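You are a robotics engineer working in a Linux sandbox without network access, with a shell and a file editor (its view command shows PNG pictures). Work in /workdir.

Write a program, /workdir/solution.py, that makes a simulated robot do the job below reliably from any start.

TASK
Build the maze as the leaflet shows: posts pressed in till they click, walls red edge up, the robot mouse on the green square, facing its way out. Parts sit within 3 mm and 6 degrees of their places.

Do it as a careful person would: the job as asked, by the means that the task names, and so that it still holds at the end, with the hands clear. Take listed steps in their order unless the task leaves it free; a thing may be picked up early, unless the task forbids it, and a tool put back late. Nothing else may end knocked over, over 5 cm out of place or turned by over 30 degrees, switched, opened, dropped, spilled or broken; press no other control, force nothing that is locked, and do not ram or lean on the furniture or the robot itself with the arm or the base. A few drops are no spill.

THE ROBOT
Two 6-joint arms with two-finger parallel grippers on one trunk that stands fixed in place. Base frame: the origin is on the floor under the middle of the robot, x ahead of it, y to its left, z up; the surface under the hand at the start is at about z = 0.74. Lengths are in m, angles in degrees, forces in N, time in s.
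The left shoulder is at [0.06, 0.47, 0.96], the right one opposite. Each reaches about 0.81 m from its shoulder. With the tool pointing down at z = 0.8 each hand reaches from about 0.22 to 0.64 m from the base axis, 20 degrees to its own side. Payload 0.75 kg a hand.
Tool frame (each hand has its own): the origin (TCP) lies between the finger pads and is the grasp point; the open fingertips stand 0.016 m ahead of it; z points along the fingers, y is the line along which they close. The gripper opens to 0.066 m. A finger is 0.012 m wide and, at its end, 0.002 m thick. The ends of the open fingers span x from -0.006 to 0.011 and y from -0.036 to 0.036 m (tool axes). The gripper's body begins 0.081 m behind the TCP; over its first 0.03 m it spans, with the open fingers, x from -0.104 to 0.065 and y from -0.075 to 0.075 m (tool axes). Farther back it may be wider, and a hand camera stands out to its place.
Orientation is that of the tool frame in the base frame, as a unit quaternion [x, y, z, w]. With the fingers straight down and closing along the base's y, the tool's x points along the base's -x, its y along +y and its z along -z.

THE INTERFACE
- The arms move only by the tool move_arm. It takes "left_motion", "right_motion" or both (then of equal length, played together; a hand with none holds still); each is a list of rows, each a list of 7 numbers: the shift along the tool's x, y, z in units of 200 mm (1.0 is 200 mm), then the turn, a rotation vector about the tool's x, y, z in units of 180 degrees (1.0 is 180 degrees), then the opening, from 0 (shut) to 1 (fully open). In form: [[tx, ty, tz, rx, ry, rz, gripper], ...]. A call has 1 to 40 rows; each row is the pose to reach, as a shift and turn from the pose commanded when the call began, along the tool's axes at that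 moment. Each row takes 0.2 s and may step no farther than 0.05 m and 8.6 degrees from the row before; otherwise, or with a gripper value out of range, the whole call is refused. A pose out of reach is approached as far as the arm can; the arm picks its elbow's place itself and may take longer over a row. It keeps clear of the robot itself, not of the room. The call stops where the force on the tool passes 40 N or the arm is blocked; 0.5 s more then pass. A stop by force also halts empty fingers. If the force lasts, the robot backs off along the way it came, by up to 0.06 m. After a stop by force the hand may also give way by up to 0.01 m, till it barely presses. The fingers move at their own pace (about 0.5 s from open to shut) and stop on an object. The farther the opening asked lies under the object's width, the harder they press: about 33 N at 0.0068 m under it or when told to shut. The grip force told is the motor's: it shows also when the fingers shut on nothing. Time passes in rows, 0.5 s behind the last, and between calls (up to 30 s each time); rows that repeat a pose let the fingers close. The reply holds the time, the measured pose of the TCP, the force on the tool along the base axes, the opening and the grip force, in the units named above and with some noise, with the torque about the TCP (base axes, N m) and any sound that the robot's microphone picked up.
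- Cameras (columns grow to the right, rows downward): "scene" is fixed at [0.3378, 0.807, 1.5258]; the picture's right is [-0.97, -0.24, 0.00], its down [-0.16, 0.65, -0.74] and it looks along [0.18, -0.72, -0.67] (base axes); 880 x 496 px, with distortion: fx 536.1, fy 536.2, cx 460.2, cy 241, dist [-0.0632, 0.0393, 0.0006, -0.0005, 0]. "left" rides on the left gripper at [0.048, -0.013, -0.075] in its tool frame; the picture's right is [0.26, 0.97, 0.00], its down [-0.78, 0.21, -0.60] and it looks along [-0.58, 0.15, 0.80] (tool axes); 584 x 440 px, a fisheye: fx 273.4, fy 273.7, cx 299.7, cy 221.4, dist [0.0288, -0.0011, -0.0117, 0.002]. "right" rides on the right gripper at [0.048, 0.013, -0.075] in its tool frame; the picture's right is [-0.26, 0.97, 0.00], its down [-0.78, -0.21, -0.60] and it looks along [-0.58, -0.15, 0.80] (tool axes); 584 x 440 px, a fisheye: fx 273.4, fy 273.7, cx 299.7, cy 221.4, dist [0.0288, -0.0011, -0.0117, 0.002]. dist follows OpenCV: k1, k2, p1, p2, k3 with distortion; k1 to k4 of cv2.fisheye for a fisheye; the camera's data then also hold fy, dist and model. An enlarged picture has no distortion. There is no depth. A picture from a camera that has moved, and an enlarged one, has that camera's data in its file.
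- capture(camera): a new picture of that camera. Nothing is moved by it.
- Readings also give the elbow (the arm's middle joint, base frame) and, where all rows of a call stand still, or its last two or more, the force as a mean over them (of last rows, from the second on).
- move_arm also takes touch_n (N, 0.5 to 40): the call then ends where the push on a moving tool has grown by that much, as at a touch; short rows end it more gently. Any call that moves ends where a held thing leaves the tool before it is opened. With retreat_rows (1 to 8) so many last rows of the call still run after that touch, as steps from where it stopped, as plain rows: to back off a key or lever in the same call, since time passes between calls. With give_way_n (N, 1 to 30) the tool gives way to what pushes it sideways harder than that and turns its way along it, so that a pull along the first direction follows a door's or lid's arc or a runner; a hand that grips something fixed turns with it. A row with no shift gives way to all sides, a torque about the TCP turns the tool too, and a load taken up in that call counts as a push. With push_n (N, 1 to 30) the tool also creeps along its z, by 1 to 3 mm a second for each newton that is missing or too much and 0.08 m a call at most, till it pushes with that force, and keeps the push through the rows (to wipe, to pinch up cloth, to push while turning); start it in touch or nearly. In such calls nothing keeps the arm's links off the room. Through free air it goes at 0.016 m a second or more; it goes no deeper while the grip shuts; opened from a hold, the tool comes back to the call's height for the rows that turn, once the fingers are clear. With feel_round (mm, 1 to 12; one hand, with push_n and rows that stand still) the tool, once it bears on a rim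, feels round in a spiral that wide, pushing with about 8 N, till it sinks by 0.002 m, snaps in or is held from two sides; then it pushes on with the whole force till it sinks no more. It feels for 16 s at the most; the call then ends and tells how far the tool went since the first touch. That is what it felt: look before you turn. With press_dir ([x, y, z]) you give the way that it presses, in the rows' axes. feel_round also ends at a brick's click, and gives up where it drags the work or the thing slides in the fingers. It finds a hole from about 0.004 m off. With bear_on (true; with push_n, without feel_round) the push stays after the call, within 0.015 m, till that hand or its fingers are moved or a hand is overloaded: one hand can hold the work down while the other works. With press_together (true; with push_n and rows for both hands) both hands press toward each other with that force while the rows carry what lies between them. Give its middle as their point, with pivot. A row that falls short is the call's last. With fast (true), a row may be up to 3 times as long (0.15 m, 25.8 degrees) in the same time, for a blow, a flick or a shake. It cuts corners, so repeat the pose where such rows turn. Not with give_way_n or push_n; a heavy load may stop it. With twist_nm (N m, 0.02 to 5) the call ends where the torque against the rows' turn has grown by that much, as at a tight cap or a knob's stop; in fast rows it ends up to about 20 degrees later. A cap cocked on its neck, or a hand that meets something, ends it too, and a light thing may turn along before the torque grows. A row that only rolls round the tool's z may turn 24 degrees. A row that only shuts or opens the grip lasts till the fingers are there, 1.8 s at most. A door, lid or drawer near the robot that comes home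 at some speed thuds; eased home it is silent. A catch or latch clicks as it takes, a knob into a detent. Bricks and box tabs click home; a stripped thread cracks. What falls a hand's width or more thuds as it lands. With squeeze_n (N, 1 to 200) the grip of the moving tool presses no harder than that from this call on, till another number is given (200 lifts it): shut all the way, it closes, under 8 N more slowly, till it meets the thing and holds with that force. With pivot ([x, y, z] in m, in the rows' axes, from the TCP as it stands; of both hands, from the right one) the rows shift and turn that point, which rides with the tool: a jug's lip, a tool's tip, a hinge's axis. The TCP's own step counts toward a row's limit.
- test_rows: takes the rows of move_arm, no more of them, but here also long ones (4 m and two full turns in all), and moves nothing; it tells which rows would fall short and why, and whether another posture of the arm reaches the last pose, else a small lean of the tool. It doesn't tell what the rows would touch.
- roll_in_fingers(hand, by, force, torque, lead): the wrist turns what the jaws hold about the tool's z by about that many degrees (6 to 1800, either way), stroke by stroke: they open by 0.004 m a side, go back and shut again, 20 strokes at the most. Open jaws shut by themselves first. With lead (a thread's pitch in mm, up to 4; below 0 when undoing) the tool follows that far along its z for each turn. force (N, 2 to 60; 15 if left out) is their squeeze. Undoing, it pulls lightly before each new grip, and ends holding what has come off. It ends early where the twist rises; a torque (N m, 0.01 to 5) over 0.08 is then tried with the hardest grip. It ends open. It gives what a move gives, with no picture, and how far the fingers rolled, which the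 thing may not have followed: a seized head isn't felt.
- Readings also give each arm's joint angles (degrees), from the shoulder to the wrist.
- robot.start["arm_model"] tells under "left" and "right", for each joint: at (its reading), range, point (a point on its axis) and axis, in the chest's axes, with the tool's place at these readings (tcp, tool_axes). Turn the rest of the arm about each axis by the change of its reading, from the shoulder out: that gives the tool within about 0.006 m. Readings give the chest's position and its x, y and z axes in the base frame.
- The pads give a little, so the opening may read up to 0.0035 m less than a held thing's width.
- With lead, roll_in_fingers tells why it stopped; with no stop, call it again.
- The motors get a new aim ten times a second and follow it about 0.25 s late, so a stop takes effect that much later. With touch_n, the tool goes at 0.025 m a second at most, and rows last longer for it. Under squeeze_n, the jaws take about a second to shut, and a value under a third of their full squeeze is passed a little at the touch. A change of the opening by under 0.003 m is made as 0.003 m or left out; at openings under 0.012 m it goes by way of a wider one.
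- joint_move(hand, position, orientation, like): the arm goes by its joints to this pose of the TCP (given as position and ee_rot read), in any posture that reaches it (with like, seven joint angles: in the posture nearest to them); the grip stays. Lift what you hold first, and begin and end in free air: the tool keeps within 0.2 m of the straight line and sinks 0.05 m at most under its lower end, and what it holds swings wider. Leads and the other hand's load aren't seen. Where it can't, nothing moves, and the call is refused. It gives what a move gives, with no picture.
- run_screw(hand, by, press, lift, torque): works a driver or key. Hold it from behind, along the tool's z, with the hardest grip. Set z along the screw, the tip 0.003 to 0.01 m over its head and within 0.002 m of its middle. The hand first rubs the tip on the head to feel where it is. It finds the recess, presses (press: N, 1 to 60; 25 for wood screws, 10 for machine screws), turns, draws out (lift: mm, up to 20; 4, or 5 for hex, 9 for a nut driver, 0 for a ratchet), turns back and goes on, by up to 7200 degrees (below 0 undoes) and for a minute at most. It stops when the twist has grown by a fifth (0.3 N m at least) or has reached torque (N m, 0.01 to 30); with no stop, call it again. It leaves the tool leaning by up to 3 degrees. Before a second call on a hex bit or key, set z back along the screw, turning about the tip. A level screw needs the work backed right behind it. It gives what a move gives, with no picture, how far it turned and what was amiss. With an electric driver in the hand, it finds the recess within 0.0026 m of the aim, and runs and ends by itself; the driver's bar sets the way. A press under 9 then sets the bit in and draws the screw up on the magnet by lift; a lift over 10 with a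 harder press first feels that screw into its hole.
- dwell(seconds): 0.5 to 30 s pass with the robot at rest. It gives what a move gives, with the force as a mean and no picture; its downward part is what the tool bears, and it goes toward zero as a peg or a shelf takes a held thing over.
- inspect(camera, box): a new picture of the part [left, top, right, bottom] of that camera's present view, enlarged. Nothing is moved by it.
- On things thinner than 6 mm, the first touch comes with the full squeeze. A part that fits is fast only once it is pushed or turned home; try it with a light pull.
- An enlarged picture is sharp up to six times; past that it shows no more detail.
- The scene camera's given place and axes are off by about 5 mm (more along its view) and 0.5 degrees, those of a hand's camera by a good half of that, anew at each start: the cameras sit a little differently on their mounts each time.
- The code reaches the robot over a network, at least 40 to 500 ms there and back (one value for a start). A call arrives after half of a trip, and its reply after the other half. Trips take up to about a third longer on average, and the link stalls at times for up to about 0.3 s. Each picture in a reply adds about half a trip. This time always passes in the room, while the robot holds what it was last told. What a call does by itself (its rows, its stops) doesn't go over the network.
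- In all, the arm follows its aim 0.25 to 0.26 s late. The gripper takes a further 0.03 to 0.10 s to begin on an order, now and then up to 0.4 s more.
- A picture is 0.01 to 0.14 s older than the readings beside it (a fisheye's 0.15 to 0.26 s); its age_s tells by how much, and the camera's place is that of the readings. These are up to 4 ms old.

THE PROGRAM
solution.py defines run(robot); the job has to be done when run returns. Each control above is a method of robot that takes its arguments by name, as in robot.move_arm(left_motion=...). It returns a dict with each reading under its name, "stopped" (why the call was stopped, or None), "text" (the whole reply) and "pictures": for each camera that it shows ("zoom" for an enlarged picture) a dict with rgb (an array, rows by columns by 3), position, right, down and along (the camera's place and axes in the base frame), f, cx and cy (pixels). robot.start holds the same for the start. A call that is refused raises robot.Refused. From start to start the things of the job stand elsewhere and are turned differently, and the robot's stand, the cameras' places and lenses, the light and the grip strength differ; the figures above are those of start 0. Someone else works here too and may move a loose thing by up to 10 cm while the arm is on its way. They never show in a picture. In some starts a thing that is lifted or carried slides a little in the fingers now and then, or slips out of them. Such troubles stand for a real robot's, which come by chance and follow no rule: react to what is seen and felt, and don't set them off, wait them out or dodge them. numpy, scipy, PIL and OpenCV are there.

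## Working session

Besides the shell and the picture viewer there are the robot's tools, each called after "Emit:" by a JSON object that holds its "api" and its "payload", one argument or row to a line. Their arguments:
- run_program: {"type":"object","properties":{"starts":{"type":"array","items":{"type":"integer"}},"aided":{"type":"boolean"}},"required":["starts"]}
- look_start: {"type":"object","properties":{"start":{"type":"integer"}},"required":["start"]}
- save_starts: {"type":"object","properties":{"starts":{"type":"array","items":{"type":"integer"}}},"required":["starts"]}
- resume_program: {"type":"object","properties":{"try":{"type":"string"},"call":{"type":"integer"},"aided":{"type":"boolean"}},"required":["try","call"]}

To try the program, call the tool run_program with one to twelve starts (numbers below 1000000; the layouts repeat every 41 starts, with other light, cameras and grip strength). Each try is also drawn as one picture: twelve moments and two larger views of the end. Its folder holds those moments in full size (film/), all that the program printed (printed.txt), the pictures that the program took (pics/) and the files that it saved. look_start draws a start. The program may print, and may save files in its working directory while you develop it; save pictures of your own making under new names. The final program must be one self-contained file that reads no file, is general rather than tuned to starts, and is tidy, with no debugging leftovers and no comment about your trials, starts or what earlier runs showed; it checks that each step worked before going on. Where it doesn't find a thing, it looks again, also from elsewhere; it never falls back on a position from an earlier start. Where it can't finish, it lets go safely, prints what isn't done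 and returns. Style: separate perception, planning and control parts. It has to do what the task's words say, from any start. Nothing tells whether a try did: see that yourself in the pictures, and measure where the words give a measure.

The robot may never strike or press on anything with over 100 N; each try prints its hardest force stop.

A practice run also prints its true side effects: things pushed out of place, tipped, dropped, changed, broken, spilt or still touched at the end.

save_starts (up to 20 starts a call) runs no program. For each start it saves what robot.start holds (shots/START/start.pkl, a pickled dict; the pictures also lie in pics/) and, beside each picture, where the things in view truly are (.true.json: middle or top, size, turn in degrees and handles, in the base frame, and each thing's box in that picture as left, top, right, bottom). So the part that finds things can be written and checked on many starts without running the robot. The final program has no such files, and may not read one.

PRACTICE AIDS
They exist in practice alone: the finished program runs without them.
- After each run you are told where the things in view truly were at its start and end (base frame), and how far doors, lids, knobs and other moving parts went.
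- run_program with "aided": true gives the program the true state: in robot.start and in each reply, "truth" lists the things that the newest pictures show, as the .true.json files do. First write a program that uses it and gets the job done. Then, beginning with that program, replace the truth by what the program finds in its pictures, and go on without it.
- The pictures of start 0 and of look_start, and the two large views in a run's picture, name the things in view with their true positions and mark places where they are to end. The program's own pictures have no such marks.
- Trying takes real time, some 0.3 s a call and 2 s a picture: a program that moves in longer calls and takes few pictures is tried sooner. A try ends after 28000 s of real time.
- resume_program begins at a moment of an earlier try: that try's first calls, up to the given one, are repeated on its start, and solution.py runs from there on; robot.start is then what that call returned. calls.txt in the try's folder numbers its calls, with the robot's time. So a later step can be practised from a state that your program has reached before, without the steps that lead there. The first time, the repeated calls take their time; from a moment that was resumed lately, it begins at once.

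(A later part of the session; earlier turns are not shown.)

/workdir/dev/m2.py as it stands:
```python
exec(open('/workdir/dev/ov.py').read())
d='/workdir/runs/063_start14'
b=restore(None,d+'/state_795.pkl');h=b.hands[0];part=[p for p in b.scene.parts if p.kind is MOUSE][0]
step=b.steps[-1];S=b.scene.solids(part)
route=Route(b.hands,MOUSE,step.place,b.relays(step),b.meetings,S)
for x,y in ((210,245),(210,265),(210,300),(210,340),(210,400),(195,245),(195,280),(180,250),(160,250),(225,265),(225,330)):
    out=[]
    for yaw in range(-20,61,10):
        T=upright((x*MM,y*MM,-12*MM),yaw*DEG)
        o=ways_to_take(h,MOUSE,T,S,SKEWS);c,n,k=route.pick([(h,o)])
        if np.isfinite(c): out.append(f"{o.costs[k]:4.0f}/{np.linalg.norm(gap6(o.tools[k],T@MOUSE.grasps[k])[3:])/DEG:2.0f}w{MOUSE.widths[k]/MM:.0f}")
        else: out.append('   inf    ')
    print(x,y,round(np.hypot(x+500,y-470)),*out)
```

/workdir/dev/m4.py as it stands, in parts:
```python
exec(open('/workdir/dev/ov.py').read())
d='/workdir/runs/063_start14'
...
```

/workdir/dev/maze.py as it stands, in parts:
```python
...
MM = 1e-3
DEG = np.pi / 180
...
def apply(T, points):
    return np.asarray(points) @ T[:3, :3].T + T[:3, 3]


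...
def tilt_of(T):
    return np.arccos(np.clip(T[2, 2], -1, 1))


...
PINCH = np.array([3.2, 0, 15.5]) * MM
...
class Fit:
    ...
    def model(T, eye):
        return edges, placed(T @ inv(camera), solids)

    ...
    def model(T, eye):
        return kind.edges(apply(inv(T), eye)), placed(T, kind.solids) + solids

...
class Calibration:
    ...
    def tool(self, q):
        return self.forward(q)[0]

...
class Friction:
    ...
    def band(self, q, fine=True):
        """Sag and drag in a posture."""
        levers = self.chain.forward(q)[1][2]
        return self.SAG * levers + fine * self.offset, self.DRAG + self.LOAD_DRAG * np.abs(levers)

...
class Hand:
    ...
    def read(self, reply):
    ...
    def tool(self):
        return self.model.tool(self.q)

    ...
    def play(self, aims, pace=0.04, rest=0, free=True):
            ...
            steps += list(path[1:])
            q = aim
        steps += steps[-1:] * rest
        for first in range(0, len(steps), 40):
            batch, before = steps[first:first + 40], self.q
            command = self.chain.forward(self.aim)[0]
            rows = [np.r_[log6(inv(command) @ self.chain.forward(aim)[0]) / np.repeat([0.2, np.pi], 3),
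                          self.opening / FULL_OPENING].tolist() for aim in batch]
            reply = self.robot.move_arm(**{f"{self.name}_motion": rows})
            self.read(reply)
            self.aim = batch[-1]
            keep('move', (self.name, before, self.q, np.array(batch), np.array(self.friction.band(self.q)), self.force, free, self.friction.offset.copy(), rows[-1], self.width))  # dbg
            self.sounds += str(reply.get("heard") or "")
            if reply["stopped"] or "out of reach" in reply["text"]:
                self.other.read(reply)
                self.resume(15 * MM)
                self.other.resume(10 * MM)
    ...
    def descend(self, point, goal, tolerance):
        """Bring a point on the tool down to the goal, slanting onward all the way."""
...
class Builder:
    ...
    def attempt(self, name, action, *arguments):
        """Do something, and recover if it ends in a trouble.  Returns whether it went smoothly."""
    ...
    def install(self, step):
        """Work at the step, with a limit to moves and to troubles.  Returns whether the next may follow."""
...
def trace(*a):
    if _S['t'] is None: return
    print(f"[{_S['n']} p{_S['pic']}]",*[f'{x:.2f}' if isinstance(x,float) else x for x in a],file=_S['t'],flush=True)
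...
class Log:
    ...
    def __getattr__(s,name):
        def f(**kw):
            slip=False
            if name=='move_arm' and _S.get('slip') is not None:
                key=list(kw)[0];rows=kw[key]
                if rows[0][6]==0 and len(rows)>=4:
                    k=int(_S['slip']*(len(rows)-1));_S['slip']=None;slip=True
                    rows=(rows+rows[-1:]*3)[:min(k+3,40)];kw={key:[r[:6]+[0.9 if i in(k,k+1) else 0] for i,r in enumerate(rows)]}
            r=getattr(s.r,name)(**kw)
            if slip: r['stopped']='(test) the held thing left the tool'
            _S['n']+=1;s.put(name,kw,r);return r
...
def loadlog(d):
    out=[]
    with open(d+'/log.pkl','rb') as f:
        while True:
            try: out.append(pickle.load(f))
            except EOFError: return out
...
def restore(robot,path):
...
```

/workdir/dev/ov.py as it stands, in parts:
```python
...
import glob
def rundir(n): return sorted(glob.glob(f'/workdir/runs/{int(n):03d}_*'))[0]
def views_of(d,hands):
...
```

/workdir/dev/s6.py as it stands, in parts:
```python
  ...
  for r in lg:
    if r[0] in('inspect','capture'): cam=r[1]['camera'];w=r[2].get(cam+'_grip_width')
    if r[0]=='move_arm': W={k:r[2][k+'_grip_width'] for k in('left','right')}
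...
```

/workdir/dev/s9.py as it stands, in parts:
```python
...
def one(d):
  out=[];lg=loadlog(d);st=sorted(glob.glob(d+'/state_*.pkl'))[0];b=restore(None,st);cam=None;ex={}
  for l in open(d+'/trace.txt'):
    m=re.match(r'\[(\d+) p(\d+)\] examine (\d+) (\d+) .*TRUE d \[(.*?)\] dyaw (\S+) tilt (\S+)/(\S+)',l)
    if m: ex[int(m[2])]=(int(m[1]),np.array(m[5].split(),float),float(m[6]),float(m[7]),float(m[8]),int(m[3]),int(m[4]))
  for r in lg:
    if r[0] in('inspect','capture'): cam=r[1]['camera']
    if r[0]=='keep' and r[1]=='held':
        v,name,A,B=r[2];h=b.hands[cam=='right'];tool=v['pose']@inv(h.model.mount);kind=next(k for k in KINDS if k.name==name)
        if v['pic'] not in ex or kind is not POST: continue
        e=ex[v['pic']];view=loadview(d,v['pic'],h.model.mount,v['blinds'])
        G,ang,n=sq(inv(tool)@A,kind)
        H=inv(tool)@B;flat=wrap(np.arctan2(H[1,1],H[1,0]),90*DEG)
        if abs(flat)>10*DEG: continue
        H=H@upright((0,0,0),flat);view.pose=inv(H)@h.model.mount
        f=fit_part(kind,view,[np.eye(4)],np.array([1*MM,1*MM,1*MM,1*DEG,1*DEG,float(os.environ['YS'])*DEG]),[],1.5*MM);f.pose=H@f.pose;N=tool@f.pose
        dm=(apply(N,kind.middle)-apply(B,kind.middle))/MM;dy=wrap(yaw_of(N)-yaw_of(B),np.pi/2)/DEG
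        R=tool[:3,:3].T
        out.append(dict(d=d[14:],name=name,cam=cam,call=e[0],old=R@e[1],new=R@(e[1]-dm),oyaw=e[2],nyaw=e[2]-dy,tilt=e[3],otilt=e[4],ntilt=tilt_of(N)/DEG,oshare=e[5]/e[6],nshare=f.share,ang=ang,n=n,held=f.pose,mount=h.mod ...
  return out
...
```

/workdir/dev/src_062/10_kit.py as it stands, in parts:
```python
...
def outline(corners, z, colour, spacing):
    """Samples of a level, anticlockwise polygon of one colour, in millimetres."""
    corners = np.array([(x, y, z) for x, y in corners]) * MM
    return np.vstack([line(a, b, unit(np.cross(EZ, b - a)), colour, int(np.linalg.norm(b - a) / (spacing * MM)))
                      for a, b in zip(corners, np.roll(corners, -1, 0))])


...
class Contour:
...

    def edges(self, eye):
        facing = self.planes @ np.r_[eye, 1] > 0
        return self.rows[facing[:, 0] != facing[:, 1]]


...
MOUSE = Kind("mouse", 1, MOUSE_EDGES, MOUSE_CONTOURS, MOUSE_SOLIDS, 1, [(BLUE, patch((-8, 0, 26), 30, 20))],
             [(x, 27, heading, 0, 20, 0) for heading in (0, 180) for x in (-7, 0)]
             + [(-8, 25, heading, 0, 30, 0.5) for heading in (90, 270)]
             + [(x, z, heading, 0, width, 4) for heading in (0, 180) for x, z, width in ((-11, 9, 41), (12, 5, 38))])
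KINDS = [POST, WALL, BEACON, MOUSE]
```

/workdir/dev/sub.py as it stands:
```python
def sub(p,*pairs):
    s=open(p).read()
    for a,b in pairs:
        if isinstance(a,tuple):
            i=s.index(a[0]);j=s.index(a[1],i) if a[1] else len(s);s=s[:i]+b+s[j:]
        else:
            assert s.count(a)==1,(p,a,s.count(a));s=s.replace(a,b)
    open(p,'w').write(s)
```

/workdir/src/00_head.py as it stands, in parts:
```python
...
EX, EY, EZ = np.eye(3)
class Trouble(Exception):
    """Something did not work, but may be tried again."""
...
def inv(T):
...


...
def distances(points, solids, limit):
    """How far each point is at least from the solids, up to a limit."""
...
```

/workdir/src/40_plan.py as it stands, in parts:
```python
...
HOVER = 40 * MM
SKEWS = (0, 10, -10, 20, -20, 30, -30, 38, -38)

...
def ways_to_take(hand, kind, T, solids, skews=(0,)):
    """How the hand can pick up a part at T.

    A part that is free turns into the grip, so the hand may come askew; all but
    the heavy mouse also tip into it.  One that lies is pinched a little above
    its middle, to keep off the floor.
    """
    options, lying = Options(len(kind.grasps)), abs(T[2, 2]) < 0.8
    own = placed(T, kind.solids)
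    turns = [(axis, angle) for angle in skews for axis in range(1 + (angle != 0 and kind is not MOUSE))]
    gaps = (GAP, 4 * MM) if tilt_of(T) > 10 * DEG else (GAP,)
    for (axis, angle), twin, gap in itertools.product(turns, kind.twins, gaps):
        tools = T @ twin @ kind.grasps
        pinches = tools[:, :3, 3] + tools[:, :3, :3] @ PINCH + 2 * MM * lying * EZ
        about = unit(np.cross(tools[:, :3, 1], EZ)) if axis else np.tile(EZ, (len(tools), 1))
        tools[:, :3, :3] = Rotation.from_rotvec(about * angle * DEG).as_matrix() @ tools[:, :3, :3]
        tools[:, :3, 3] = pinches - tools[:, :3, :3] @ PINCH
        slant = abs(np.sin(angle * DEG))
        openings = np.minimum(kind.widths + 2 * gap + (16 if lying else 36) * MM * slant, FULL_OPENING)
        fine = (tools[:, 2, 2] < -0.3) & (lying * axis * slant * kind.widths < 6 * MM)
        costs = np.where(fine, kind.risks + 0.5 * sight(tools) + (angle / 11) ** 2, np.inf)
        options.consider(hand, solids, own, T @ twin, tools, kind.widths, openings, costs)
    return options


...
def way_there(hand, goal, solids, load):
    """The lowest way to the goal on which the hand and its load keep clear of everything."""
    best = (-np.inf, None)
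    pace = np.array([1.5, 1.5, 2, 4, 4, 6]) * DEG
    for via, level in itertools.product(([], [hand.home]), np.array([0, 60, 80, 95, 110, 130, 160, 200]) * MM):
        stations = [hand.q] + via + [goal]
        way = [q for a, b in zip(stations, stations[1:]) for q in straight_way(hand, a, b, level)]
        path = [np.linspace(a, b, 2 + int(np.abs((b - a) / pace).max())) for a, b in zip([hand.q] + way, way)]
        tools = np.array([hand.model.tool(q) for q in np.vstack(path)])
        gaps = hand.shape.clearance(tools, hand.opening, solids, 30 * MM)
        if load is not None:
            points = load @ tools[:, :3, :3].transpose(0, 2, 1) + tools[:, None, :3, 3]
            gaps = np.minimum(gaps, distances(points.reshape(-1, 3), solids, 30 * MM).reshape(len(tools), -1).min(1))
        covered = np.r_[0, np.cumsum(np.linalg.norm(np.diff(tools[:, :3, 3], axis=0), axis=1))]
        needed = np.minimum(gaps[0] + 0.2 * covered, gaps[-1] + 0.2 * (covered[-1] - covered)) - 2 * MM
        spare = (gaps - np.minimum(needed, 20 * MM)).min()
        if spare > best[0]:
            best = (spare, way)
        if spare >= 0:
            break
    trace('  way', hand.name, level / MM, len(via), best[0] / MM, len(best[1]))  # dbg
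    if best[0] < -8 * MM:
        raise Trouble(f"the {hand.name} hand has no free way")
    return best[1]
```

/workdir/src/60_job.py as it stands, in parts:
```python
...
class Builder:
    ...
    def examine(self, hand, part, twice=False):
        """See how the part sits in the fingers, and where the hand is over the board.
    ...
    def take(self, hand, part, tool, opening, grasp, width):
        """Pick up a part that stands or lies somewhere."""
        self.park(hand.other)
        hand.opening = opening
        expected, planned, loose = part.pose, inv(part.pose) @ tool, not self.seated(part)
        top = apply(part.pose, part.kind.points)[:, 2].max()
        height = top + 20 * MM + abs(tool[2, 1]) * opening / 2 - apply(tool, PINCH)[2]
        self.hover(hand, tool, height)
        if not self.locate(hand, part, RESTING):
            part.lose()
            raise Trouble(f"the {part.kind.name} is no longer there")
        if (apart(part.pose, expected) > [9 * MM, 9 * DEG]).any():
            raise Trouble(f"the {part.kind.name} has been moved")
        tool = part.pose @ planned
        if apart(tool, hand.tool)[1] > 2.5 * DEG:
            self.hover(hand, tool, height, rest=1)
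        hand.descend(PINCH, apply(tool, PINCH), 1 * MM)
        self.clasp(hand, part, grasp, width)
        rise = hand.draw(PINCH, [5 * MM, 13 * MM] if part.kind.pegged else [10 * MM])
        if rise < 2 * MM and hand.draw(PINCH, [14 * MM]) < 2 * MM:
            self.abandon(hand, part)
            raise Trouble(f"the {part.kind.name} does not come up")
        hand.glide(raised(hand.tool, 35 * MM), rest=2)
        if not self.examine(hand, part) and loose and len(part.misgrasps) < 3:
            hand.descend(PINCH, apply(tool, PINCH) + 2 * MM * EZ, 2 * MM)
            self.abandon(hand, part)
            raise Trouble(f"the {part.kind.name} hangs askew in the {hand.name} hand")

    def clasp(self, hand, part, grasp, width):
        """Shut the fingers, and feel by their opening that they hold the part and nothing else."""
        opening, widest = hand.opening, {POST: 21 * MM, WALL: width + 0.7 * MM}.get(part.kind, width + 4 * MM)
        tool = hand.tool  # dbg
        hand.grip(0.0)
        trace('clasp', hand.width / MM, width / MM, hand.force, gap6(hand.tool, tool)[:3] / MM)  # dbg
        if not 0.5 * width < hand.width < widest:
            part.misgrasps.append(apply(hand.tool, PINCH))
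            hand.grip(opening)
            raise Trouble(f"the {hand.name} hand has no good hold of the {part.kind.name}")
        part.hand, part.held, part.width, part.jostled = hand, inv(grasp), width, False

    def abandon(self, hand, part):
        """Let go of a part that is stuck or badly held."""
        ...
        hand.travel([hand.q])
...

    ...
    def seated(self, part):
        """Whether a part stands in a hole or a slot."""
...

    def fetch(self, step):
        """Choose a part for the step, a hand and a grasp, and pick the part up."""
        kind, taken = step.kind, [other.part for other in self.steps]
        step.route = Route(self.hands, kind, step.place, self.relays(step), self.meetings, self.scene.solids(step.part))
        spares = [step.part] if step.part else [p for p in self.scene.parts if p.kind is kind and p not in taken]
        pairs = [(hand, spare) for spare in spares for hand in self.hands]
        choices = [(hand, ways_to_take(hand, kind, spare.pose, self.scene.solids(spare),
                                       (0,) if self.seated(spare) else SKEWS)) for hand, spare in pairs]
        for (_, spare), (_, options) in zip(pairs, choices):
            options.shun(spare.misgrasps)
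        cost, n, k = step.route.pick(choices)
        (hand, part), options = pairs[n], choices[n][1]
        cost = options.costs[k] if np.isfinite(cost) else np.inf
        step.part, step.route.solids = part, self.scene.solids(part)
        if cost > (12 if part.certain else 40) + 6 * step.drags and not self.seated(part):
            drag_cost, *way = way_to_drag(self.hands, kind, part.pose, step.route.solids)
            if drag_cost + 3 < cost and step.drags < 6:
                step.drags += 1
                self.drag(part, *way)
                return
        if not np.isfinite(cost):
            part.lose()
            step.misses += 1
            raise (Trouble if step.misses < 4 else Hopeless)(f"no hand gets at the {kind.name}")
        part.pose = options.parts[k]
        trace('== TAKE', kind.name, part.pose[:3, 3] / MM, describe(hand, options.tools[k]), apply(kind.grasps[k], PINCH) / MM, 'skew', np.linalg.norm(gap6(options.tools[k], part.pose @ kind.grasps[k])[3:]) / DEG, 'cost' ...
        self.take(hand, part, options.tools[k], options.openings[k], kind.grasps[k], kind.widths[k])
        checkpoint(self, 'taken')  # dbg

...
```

```bash
cd /workdir; cat > dev/t6.py <<'E'
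exec(open('/workdir/dev/ov.py').read())
import re
for d in sys.argv[1:]:
    d='/workdir/runs/'+d
    st=sorted(glob.glob(d+'/state_*.pkl'),key=lambda f:int(re.findall(r'\d+',f)[-1]))
    b=restore(None,st[-1]);H={h.name:h for h in b.hands}
    lg=loadlog(d);prev=None
    for i,(name,kw,r) in enumerate(lg):
        if name=='keep': continue
        if name=='move_arm' and r.get('stopped') and 'left the tool' in r['stopped'] and 'test' not in r['stopped']:
            nm,before,after,batch,*_=lg[i+1][2];h=H[nm];row=int(re.findall(r'row (\d+)',r['stopped'])[0])
            print(d,r['stopped'][:30],'rows',len(batch),'heard',r.get('heard'),'w',r[nm+'_grip_width'],'F',r[nm+'_force'])
            print('  start',apply(h.model.tool(before),PINCH)/MM,'end',apply(h.model.tool(after),PINCH)/MM)
            print('  path',*[np.round(apply(h.model.tool(a-h.friction.band(a,False)[0]),PINCH)/MM) for a in batch[max(0,row-5):row+1]])
            for t in r['truth']:
                o=min([u for u in prev['truth'] if u['name']==t['name']],key=lambda u:np.linalg.norm(np.subtract(u['centre'],t['centre'])),default=None)
                if o and np.linalg.norm(np.subtract(o['centre'],t['centre']))>0.004: print('  thing',t['name'],(np.array(t['centre'])-[.56,0,.752])/MM,t['yaw'],t['tilt'])
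        if 'truth' in r: prev=r
E
python3 dev/t6.py 067_start15 063_start15 063_start14 061_start15 061_start10 059_start2 059_start11
```

```text
/workdir/runs/067_start15 stopped in row 5 (left hand):  rows 29 heard None w 0.0 F [-3.7, 6.8, -1.3]
  start [-211.71    3.21   54.14] end [-207.46    6.49  143.46]
  path [-209.   -2.   87.] [-209.   -1.  108.] [-210.    1.  128.] [-211.    3.  148.] [-203.   12.  148.] [-194.   22.  148.]
  thing robot mouse [-217. -147.   14.] 154.0 94
/workdir/runs/063_start15 stopped in row 4 (left hand):  rows 31 heard None w 0.0 F [8.7, -2.6, 0.2]
  start [200.35 268.57  58.34] end [183.31 256.62 102.46]
  path [202. 268.  88.] [201. 268. 107.] [181. 254. 106.] [160. 241. 106.] [141. 230. 105.]
  thing robot mouse [342. 285.   4.] -176.0 0
/workdir/runs/063_start14 stopped in row 30 (right hand) rows 38 heard None w 0.0 F [6.3, 3.2, -0.1]
  start [-200.4   -49.17   48.11] end [ 62.21 -50.62 119.43]
  path [ 34. -52. 110.] [ 44. -53. 110.] [ 54. -53. 109.] [ 64. -53. 109.] [ 75. -53. 109.] [ 85. -53. 109.]
  thing goal beacon [25. -3. 12.] 11.0 90
/workdir/runs/061_start15 stopped in row 5 (left hand):  rows 5 heard None w 0.0 F [-0.7, 1.0, 0.0]
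  start [-220.94 -163.8    22.75] end [-221.8  -164.83   60.16]
  path [-222. -167.   41.] [-220. -166.   51.] [-220. -167.   71.] [-220. -167.   71.] [-220. -167.   71.]
  thing maze wall [-250. -188.   -6.] -56.0 90
/workdir/runs/061_start10 stopped in row 4 (right hand): rows 4 heard None w 0.0 F [-2.9, -0.1, 0.1]
  start [  38.16 -326.99   23.2 ] end [  37.39 -326.68   57.86]
  path [  38. -327.   46.] [  40. -327.   65.] [  40. -327.   65.] [  40. -327.   65.]
  thing maze wall [  15. -328.   -6.] -102.0 90
/workdir/runs/059_start2 stopped in row 7 (right hand): rows 36 heard None w 0.0 F [0.4, 0.6, 0.9]
  start [-214.86 -310.03   57.63] end [-184.56 -275.89  149.15]
  path [-212. -310.  128.] [-214. -310.  150.] [-199. -294.  147.] [-188. -279.  147.] [-176. -265.  146.] [-164. -250.  145.]
  thing maze wall [-319. -290.   -6.] -150.0 90
/workdir/runs/059_start2 stopped in row 9 (right hand): rows 10 heard None w 0.0 F [-0.6, 0.0, 1.6]
  start [-135.11  -80.66   34.86] end [-161.39  -31.09   95.37]
  path [-159.  -45.   84.] [-162.  -39.   96.] [-158.  -32.   98.] [-158.  -32.   98.] [-158.  -32.   98.] [-158.  -32.   98.]
/workdir/runs/059_start11 stopped in row 3 (right hand): rows 5 heard None w 0.0 F [1.2, 1.9, 0.1]
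  start [-239.47  -22.89   32.26] end [-239.89  -23.37   33.03]
  path [-245.  -26.   40.] [-241.  -22.   30.] [-241.  -22.   30.] [-241.  -22.   30.]
  thing maze post [-266.  -51.   -5.] 161.0 90
```

```bash
cd /workdir; d=runs/067_start15; grep -E "== TAKE|clasp" $d/trace.txt | head -6 | cut -c1-215; python3 - <<'E'
exec(open('dev/sub.py').read())
sub('src/10_kit.py',
("[(x, 27, heading, 0, 20, 0) for heading in (0, 180) for x in (-7, 0)]","[(x, 27, heading, 0, 20, risk) for heading in (0, 180) for x, risk in ((-16, 6), (-7, 0), (0, 0))]"))
sub('src/40_plan.py',
("        if spare > best[0]:\n","        if spare > best[0] + 1 * MM or spare >= 0:\n"),
("fine = (tools[:, 2, 2] < -0.3) & (lying * axis * slant * kind.widths < 6 * MM)",
 "jams = slant * kind.widths > (6 * MM if lying and axis else 8 * MM if kind is MOUSE else np.inf)\n        fine = (tools[:, 2, 2] < -0.3) & ~(jams & (axis | (kind.widths > 25 * MM)).astype(bool))"))
E
grep -h "== TAKE" runs/0[56]*/trace.txt | grep -v "skew 0.00" | sed -E 's/.*TAKE ([a-z]+) \[[^]]*\] . lean [-0-9]+ hd [-0-9]+ roll ([-0-9]+).*(\[[^]]*\]) skew ([0-9]+).*/\1 \3 \4/' | sed -E 's/ +/ /g' | sort | uniq -c | sort -k2,2 -k1,1nr | head -70
```

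```text
[118 p21] == TAKE mouse [213.58 270.16 -11.34] l lean 50 hd -30 roll -1 J2 65 J4 40 J5 19 [-8.  0. 25.] skew 30.00 cost 14.32
[126 p22] clasp 34.60 30.00 [-14.4    2.24   5.67] [ 0.27 -0.81 -0.1 ]
[147 p25] == TAKE mouse [213.82 269.49 -11.71] l lean 50 hd -30 roll -1 J2 65 J4 40 J5 19 [-8.  0. 25.] skew 30.00 cost 20.10
[154 p26] clasp 34.60 30.00 [-10.98   0.71   5.06] [ 0.2   0.24 -0.13]
[174 p29] == TAKE mouse [214.88 268.84 -11.7 ] l lean 55 hd 2 roll -0 J2 66 J4 -62 J5 19 [-7.  0. 27.] skew 30.00 cost 26.78
[181 p30] clasp 19.20 20.00 [-7.8   4.26  5.37] [ 0.34 -1.64  0.34]
      1 beacon [ 0. 0. 26.] 10
      1 beacon [ 0. 0. 34.] 10
      1 beacon [0. 0. 8.] 38
      7 mouse [-7. 0. 27.] 38
      6 mouse [-8. 0. 25.] 30
      4 mouse [-7. 0. 27.] 20
      3 mouse [-8. 0. 25.] 10
      1 mouse [ 0. 0. 27.] 30
      1 mouse [-11. 0. 9.] 10
      1 mouse [-7. 0. 27.] 30
      1 post [ 0. 0. 30.] 10
      1 post [0. 0. 8.] 30
     27 wall [-31. 0. 31.] 10
     15 wall [ 0. 0. 31.] 20
      7 wall [-16. 0. 31.] 10
      5 wall [-31. 0. 31.] 20
      4 wall [ 0. 0. 31.] 10
      3 wall [-31. 0. 31.] 38
      2 wall [ 0. 0. 20.] 10
      2 wall [-16. 0. 31.] 30
      2 wall [-16. 0. 31.] 38
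      1 wall [ 0. 0. 31.] 30
      1 wall [-14. 0. 20.] 10
      1 wall [14. 0. 20.] 10
```

```bash
cd /workdir; python3 - <<'E'
exec(open('dev/sub.py').read())
sub('src/40_plan.py',
(("        jams = slant","        costs = np.where(fine, kind.risks"),'''        fine = (tools[:, 2, 2] < -0.3) & (lying * axis * slant * kind.widths < 6 * MM)
        fine &= abs(angle) <= np.interp(kind.widths / MM, (21, 24, 30), (38, 21, 11))
'''),
('''    A part that is free turns into the grip, so the hand may come askew; all but
    the heavy mouse also tip into it.  One that lies is pinched a little above
    its middle, to keep off the floor.
''','''    A part that is free turns into the grip, so the hand may come askew: less so
    for a wide grip, which jams, and the heavy mouse turns but does not tip.
    A part that lies is pinched a little above its middle, to keep off the floor.
'''))
sub('src/60_job.py',
("        if cost > (12 if part.certain else 40) + 6 * step.drags and not self.seated(part):\n",
 "        on_tyres = kind is MOUSE and tilt_of(part.pose) < 20 * DEG\n        if cost > (12 if part.certain else 40) + 6 * step.drags and not (self.seated(part) or on_tyres):\n"))
E
python3 dev/build.py dev; sed -i 's/f"{o.costs\[k\]:4.0f}/f"x{apply(MOUSE.grasps[k],PINCH)[0]\/MM:3.0f}{o.costs[k]:3.0f}/' dev/m2.py; python3 dev/m2.py
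```

```text
210 245 745 x-16 19/ 0w20 x-16 21/ 0w20 x-16 23/20w20 x-16 28/30w20 x-16 34/38w20 x-16 38/38w20    inf        inf        inf    
210 265 739 x-16 14/ 0w20 x-16 14/ 0w20 x-16 18/20w20 x-16 19/20w20 x-16 23/30w20 x-16 30/38w20    inf        inf        inf    
210 300 730 x-16 11/ 0w20 x-16 11/ 0w20 x -7 12/20w20 x -7 12/20w20 x -7 14/20w20 x -7 16/30w20 x -7 23/38w20 x -8 14/10w30 x -8 14/10w30
210 340 722 x  0  9/ 0w20 x  0  8/ 0w20 x  0  9/ 0w20 x -7  9/20w20 x -7 10/20w20 x -7 12/30w20 x -7 15/30w20 x -8  9/10w30 x -8  7/10w30
210 400 713 x  0  7/ 0w20 x  0  5/ 0w20 x  0  5/ 0w20 x  0  7/ 0w20 x -7  9/20w20 x -7  8/20w20 x -7 11/30w20 x -8  6/10w30 x -8  5/10w30
195 245 731 x-16 11/ 0w20 x-16 12/ 0w20 x -7 12/20w20 x -7 13/20w20 x -7 15/30w20 x -7 22/38w20    inf     x -8 12/10w30 x -8 13/10w30
195 280 721 x  0  8/ 0w20 x  0  8/ 0w20 x -7  9/20w20 x -7  9/20w20 x -7 10/20w20 x -7 12/30w20 x -8 16/10w30 x -8  7/10w30 x -8  7/ 0w30
180 250 715 x  0  5/ 0w20 x  0  6/ 0w20 x  0  7/ 0w20 x -7  9/20w20 x -7  9/20w20 x -7 12/30w20 x -8  7/10w30 x -8  5/10w30 x -8  5/10w30
160 250 696 x  0  5/ 0w20 x  0  6/ 0w20 x  0  4/ 0w20 x  0  5/ 0w20 x -7  7/20w20 x -8  4/10w30 x -8  3/10w30 x -8  3/ 0w30 x -8  2/ 0w30
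225 265 753    inf        inf        inf        inf        inf        inf        inf        inf        inf    
225 330 738 x-16 15/ 0w20 x-16 14/ 0w20 x-16 16/ 0w20 x-16 18/20w20 x-16 19/20w20 x-16 23/30w20 x-16 30/38w20    inf        inf    
```

```bash
cd /workdir; python3 - <<'E'
exec(open('dev/sub.py').read())
sub('src/40_plan.py',("SKEWS = (0, 10, -10, 20, -20, 30, -30, 38, -38)","SKEWS = (0, 10, -10, 20, -20, 30, -30, 38, -38, 46, -46, 54, -54)"),
("(21, 24, 30), (38, 21, 11))","(21, 24, 30), (38 if axis else 54, 21, 11))"))
E
python3 dev/build.py dev; python3 dev/m2.py
cat > dev/e34.py <<'E'
def run(robot):
    global SKEWS
    b=restore(robot,'/workdir/runs/063_start15/state_688.pkl')
    for s in b.steps: s.misses=0
    old=SKEWS;SKEWS=(54,-54);risks=MOUSE.risks.copy();x=np.array([apply(g,PINCH)[0] for g in MOUSE.grasps]);MOUSE.risks[x>-15*MM]=99
    b.attempt('t',b.fetch,b.steps[-1]);SKEWS=old;MOUSE.risks=risks
    b.install(b.steps[-1]);print([s.done for s in b.steps])
E
python3 dev/build.py dev/e34.py
```

```text
210 245 745 x-16 19/ 0w20 x-16 21/ 0w20 x-16 23/20w20 x-16 28/30w20 x-16 34/38w20 x-16 38/38w20    inf        inf        inf    
210 265 739 x-16 14/ 0w20 x-16 14/ 0w20 x-16 18/20w20 x-16 19/20w20 x-16 23/30w20 x-16 30/38w20 x-16 35/46w20 x-16 49/54w20    inf    
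210 300 730 x-16 11/ 0w20 x-16 11/ 0w20 x -7 12/20w20 x -7 12/20w20 x -7 14/20w20 x -7 16/30w20 x -7 23/38w20 x -8 14/10w30 x -8 14/10w30
210 340 722 x  0  9/ 0w20 x  0  8/ 0w20 x  0  9/ 0w20 x -7  9/20w20 x -7 10/20w20 x -7 12/30w20 x -7 15/30w20 x -8  9/10w30 x -8  7/10w30
210 400 713 x  0  7/ 0w20 x  0  5/ 0w20 x  0  5/ 0w20 x  0  7/ 0w20 x -7  9/20w20 x -7  8/20w20 x -7 11/30w20 x -8  6/10w30 x -8  5/10w30
195 245 731 x-16 11/ 0w20 x-16 12/ 0w20 x -7 12/20w20 x -7 13/20w20 x -7 15/30w20 x -7 22/38w20 x  0 30/46w20 x -8 12/10w30 x -8 13/10w30
195 280 721 x  0  8/ 0w20 x  0  8/ 0w20 x -7  9/20w20 x -7  9/20w20 x -7 10/20w20 x -7 12/30w20 x -8 16/10w30 x -8  7/10w30 x -8  7/ 0w30
180 250 715 x  0  5/ 0w20 x  0  6/ 0w20 x  0  7/ 0w20 x -7  9/20w20 x -7  9/20w20 x -7 12/30w20 x -8  7/10w30 x -8  5/10w30 x -8  5/10w30
160 250 696 x  0  5/ 0w20 x  0  6/ 0w20 x  0  4/ 0w20 x  0  5/ 0w20 x -7  7/20w20 x -8  4/10w30 x -8  3/10w30 x -8  3/ 0w30 x -8  2/ 0w30
225 265 753    inf        inf        inf        inf        inf        inf        inf        inf        inf    
225 330 738 x-16 15/ 0w20 x-16 14/ 0w20 x-16 16/ 0w20 x-16 18/20w20 x-16 19/20w20 x-16 23/30w20 x-16 30/38w20 x-16 41/46w20    inf    
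```

Emit:
{"api": "resume_program", "payload": {
  "try": "063_start15",
  "call": 688,
  "aided": true
}}

```text
start 15: the program ran to its end; ended at 1115 s after 71 calls; force stops 0; side effects: none; picture: runs/068_start15/film.png
truly, at the start (base frame, m): maze wall middle [0.344, -0.178, 0.76], turned -68.0 degrees; maze wall middle [0.421, -0.316, 0.76], turned -83.0 degrees; maze wall middle [0.495, -0.331, 0.76], turned -109.0 degrees; maze wall middle [0.588, -0.346, 0.76], turned -99.0 degrees; maze wall middle [0.637, -0.306, 0.76], turned -86.0 degrees; maze wall middle [0.719, -0.321, 0.76], turned -86.0 degrees; goal beacon middle [0.645, 0.265, 0.77], turned 90.0 degrees; robot mouse middle [0.768, 0.273, 0.756], turned -62.0 degrees; maze post middle [0.455, 0.325, 0.768], turned -90.0 degrees; maze post middle [0.505, 0.325, 0.768], turned -90.0 degrees; maze post middle [0.555, 0.325, 0.768], turned -90.0 degrees; maze post middle [0.455, 0.275, 0.768], turned -90.0 degrees; maze post middle [0.505, 0.275, 0.768], turned -90.0 degrees; maze post middle [0.555, 0.275, 0.768], turned -90.0 degrees
truly, at the end (base frame, m): maze wall middle [0.605, 0.135, 0.772], turned -90.0 degrees; maze wall middle [0.65, 0.0, 0.772], turned 180.0 degrees; maze wall middle [0.47, 0.09, 0.772], turned 0.0 degrees; maze wall middle [0.515, 0.045, 0.772], turned -90.0 degrees; maze wall middle [0.605, -0.045, 0.772], turned -90.0 degrees; maze wall middle [0.56, -0.091, 0.772], turned -180.0 degrees; goal beacon middle [0.65, -0.045, 0.77], turned -12.0 degrees; robot mouse middle [0.471, 0.135, 0.768], turned -91.0 degrees; maze post middle [0.515, 0.09, 0.768], turned 0.0 degrees; maze post middle [0.515, 0.0, 0.768], turned -90.0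 degrees; maze post middle [0.515, -0.09, 0.768], turned -90.0 degrees; maze post middle [0.605, 0.0, 0.768], turned 180.0 degrees; maze post middle [0.605, 0.09, 0.768], turned 0.0 degrees; maze post middle [0.605, -0.09, 0.768], turned 180.0 degrees; leaflet middle [0.831, -0.034, 0.873], turned -94.0 degrees
mouse on the green square: the left arm was held up: stopped in row 3 (left hand): the held thing left the tool; the commanded pose is now the measured one
[True, True, True, True, True, True, True, True, True, True, True, True, True, True]
```

```bash
cd /workdir; d=$(ls -d runs/* | tail -1); echo $d; grep -E "==|TROUBLE|examine|both|clasp|TEXT|check |scrut|way" $d/trace.txt | head -42 | cut -c1-215
```

```text
runs/068_start15
[0 p0] == TAKE mouse [207.51 272.31 -12.  ] l lean 40 hd -25 roll 0 J2 65 J4 12 J5 29 [-16.   0.  27.] skew 54.00 cost 33.54
[0 p0]   way right 0.00 0 4.00 11
[2 p0]   way left 0.00 0 4.00 10
[10 p1] clasp 18.80 20.00 [-12.38   3.98   2.91] [ 0.42  0.1  -0.05]
[13 p2] examine 136 151 slip [-11.52   0.14   7.72   1.13  -5.76   1.78] board 0 0 [0. 0. 0.] at [221.02 253.26  37.9 ] TRUE d [-1.2 -1.   1.3] dyaw -0.2 tilt 5/4.5
[13 p2] == PUT mouse relay [-210.    0.  -12.] l lean 34 hd -103 roll -0 J2 39 J4 50 J5 35 cost 12.07
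[13 p2]   way left 160.00 0 2.00 13
[14 p2] TEXT move_arm stopped in row 3 (left hand): the held thing left the tool; the commanded pose is now the measured one ['stopped in row 3 (left hand): the held thing left the tool; the commanded pose is now th
[16 p2] TROUBLE the left arm was held up: stopped in row 3 (left hand): the held thing left the tool; the commanded pose is now the measured one
[17 p2]   way left 0.00 0 4.00 2
[19 p3]   way left 0.00 0 4.00 9
[21 p4] scrutinise mouse 2 370 455 sure 1.56 [203.8  253.61 -11.63] True TRUE d [-0.3  0.  -0.1] dyaw -0.7 tilt 0/0.7
[21 p4] == TAKE mouse [203.8  253.61 -11.63] l lean 50 hd 0 roll 1 J2 65 J4 -45 J5 22 [-7.  0. 27.] skew 20.00 cost 10.71
[21 p4]   way left 0.00 0 1.76 4
[29 p5] clasp 18.80 20.00 [-9.5   4.04  4.15] [ 1.05 -0.27  1.04]
[32 p6] examine 160 191 slip [-0.19  0.43  0.98  0.87  0.58 -0.44] board 0 0 [-0. -0.  0.] at [206.02 252.24  34.95] TRUE d [-0.4 -0.4  0.4] dyaw 0.2 tilt 3/3.1
[32 p6] == PUT mouse relay [-210.    0.  -12.] l lean 51 hd -104 roll 1 J2 43 J4 79 J5 40 cost 7.88
[32 p6]   way left 130.00 0 2.00 17
[35 p7] examine 163 190 slip [ 0.02  0.07 -0.03 -0.19 -0.11 -0.05] board 6 8 [0.82 0.27 0.84] at [-214.78    8.05    3.5 ] TRUE d [1.1 0.3 0.7] dyaw -0.3 tilt 0/0.3
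[35 p7]   way right 0.00 0 4.00 9
[37 p8] both 234 415 moved [ 0.92  0.18  0.1  -0.19 -1.23  1.9 ] board 118 176 [-0.01  0.38  0.86] from [-0.01 -0.66  0.75] TRUE d [0.5 0.1 0.6] dyaw -2.2 tilt 1/1.2
[37 p8]   way right 0.00 0 4.00 9
[39 p8]   way left 0.00 0 2.00 1
[41 p9] examine 163 191 slip [-0.17 -0.75  0.4   1.98 -0.09  0.23] board 4 5 [0.25 0.   0.81] at [-216.57    8.22    2.96] TRUE d [0.8 0.3 0.3] dyaw -0.0 tilt 1/1.0
[41 p9]   way right 0.00 0 4.00 9
[43 p10] both 228 408 moved [ 0.73 -0.11  0.12 -0.28 -0.44  2.12] board 107 173 [0.03 0.54 0.97] from [-0.01 -0.66  0.75] TRUE d [1.1 0.4 0.2] dyaw -2.1 tilt 1/0.5
[43 p10]   way right 0.00 0 4.00 9
[52 p11] check mouse 175 201 [-208.98    1.89  -12.1 ] moved [ 1.02  1.89 -0.1   0.3  -0.19 -1.24] TRUE d [-0.5  0.6  0.4] dyaw -0.8 tilt 0/0.4
[52 p11] == TAKE mouse [-208.98    1.89  -12.1 ] l lean 5 hd -105 roll 0 J2 49 J4 3 J5 59 [ 0.  0. 27.] skew 0.00 cost 0.64
[52 p11]   way left 0.00 0 1.22 6
[59 p12] clasp 19.00 20.00 [-6.19 11.52  2.06] [ 0.08 -0.53  0.09]
[62 p13] examine 167 202 slip [-0.76  0.95  0.47  0.07  0.47  0.38] board 31 31 [ 0.33 -0.15 -0.02] at [-212.83    5.79   28.34] TRUE d [-0.   0.3  1. ] dyaw -0.3 tilt 2/2.7
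[62 p13] == PUT mouse goal [-90.5 135.    0. ] l lean 5 hd 1 roll 0 J2 43 J4 -5 J5 54 cost 0.15
[62 p13]   way left 160.00 0 0.18 10
[64 p14] examine 142 203 slip [-0.    0.09 -0.03 -0.14 -0.01 -0.01] board 103 109 [-0.1  -0.11 -0.27] at [-96.49 141.15  15.56] TRUE d [-0.  -0.1  0.7] dyaw -0.0 tilt 1/0.2
[71 p15] check mouse 186 235 [-90.28 135.42  -1.02] moved [ 0.22  0.42 -1.02 -0.01  0.4  -1.42] TRUE d [-0.3 -0.4  1.3] dyaw 0.4 tilt 0/0.4
```

```bash
cd /workdir; python3 - <<'E'
import glob,re
import numpy as np
rows=[]
for d in sorted(glob.glob('/workdir/runs/*')):
    if int(d.split('/')[-1][:3])<55: continue
    try: L=open(d+'/trace.txt').read().split('\n')
    except OSError: continue
    for i,l in enumerate(L):
        if '== TAKE' in l:
            for j in range(i+1,min(i+30,len(L))):
                if '== ' in L[j]: break
                if 'examine' in L[j]:
                    v=np.array(L[j].split('slip [')[1].split(']')[0].split(),float)
                    rows.append((round(np.linalg.norm(v[:3]),1),round(np.linalg.norm(v[3:]),1),d.split('/')[-1],re.sub(r'\s+',' ',l)[:125]));break
for r in sorted(rows)[-14:]: print(r)
E
```

```text
(np.float64(5.0), np.float64(2.9), '067_start15', '[174 p29] == TAKE mouse [214.88 268.84 -11.7 ] l lean 55 hd 2 roll -0 J2 66 J4 -62 J5 19 [-7. 0. 27.] skew 30.00 cost 26.78')
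(np.float64(5.2), np.float64(3.8), '056_start16', '[529 p107] == TAKE wall [ 165.35 -281.69 -12. ] r lean 20 hd 32 roll -30 J2 60 J4 22 J5 37 [-16. 0. 31.] skew 30.00 cost 8.97')
(np.float64(5.5), np.float64(3.4), '060_start5', '[172 p58] == TAKE post [ 26.52 -19.49 7.18] r lean 50 hd 6 roll 1 J2 65 J4 -60 J5 38 [0. 0. 8.] skew 30.00 cost 12.03')
(np.float64(5.5), np.float64(3.5), '058_start3', '[797 p162] == TAKE wall [ 201.42 -286.38 -12. ] r lean 25 hd 20 roll -38 J2 65 J4 8 J5 27 [-16. 0. 31.] skew 38.00 cost 15.61')
(np.float64(6.8), np.float64(1.1), '062_start14', '[740 p135] == TAKE mouse [207.36 261.27 -12. ] l lean 50 hd -16 roll 0 J2 68 J4 -1 J5 22 [-7. 0. 27.] skew 38.00 cost 28.41')
(np.float64(6.8), np.float64(1.8), '055_start14', '[205 p73] == TAKE wall [-170.63 -176.58 -12. ] l lean 40 hd -71 roll 0 J2 60 J4 17 J5 31 [-31. 0. 31.] skew 0.00 cost 2.63')
(np.float64(7.0), np.float64(2.5), '061_start15', '[791 p145] == TAKE wall [ 159.49 -320.44 -12. ] r lean 20 hd 40 roll -30 J2 58 J4 32 J5 38 [ 0. 0. 31.] skew 30.00 cost 8.45')
(np.float64(8.2), np.float64(5.6), '059_start11', '[422 p85] == TAKE wall [-107.92 -314.03 -12. ] r lean 40 hd 86 roll 0 J2 31 J4 66 J5 48 [-16. 0. 31.] skew 0.00 cost 0.89')
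(np.float64(8.6), np.float64(7.6), '059_start11', '[506 p97] == TAKE wall [-208.07 -237.36 -12. ] r lean 50 hd 120 roll 0 J2 37 J4 58 J5 66 [-31. 0. 31.] skew 0.00 cost 2.08')
(np.float64(10.0), np.float64(19.9), '063_start15', '[688 p130] == TAKE mouse [207.51 272.31 -12. ] l lean 30 hd -20 roll 30 J2 66 J4 6 J5 26 [-8. 0. 25.] skew 30.00 cost 13.03')
(np.float64(11.3), np.float64(10.9), '061_start15', '[718 p133] == TAKE wall [-138.63 -316.41 -12. ] r lean 50 hd 97 roll 0 J2 36 J4 60 J5 62 [-31. 0. 31.] skew 0.00 cost 2.03')
(np.float64(13.9), np.float64(6.1), '068_start15', '[0 p0] == TAKE mouse [207.51 272.31 -12. ] l lean 40 hd -25 roll 0 J2 65 J4 12 J5 29 [-16. 0. 27.] skew 54.00 cost 33.54')
(np.float64(39.8), np.float64(11.4), '058_start16', '[812 p155] == TAKE wall [ 1.87 120.6 5.94] l lean -15 hd -84 roll 0 J2 58 J4 10 J5 63 [ 0. 0. 20.] skew 10.00 cost 4.03')
(np.float64(44.8), np.float64(23.0), '059_start11', '[545 p105] == TAKE wall [108.88 0.57 24.29] r lean 44 hd 20 roll 20 J2 65 J4 -28 J5 30 [-31. 0. 31.] skew 20.00 cost 8.35')
```

```bash
cd /workdir; grep -n "def distances" -A14 src/00_head.py; python3 - <<'E'
exec(open('dev/sub.py').read())
sub('src/40_plan.py',("        if spare > best[0] + 1 * MM or spare >= 0:\n","        if spare > best[0]:\n"))
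sub('src/60_job.py',
('''        top = apply(part.pose, part.kind.points)[:, 2].max()
        height = top + 20 * MM''','''        levels = apply(part.pose, part.kind.points)[:, 2]
        height = levels.max() + 20 * MM'''),
(('        if not self.examine(hand, part) and loose','    def clasp('),'''        firm = self.examine(hand, part) and part.kind.depth(apply(inv(part.held), PINCH)) > 1.5 * MM
        if not firm and loose and len(part.misgrasps) < 3:
            drop = apply(part.pose, part.kind.points)[:, 2].min() - levels.min() - 2 * MM
            hand.descend(PINCH, apply(hand.tool, PINCH) - drop * EZ, 2 * MM)
            self.abandon(hand, part)
            raise Trouble(f"the {part.kind.name} hangs badly in the {hand.name} hand")

'''))
sub('src/10_kit.py',('''    def edges(self, eye):
        """The edges as seen from the eye; a red''','''    def depth(self, point):
        """How deep a point lies within the part's outline."""
        return -distances(point[None], [self.hull], 1 * MM)[0]

    def edges(self, eye):
        """The edges as seen from the eye; a red'''))
E
python3 dev/build.py dev; python3 - <<'E'
exec(open('/workdir/dev/ov.py').read())
for k in KINDS: print(k.name,sorted({round(k.depth(apply(g,PINCH))/MM,1) for g in k.grasps}))
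E
```

```text
184:def distances(points, solids, limit):
185-    """How far each point is at least from the solids, up to a limit."""
186-    result = np.full(len(points), limit)
187-    low, high = points.min(0, initial=9) - limit, points.max(0, initial=-9) + limit
188-    x, y, z = points.T.copy()
189-    for solid in solids:
190-        if (solid.low < high).all() and (solid.high > low).all():
191-            a, b = solid.low - limit, solid.high + limit
192-            near = np.flatnonzero((x > a[0]) & (x < b[0]) & (y > a[1]) & (y < b[1]) & (z > a[2]) & (z < b[2]))
193-            result[near] = np.minimum(result[near], solid.heights(points[near]).max(1))
194-    return result
post [np.float64(7.0)]
wall [np.float64(6.0)]
beacon [np.float64(10.2), np.float64(12.0)]
mouse [np.float64(4.8), np.float64(5.1), np.float64(6.8), np.float64(9.2)]
```

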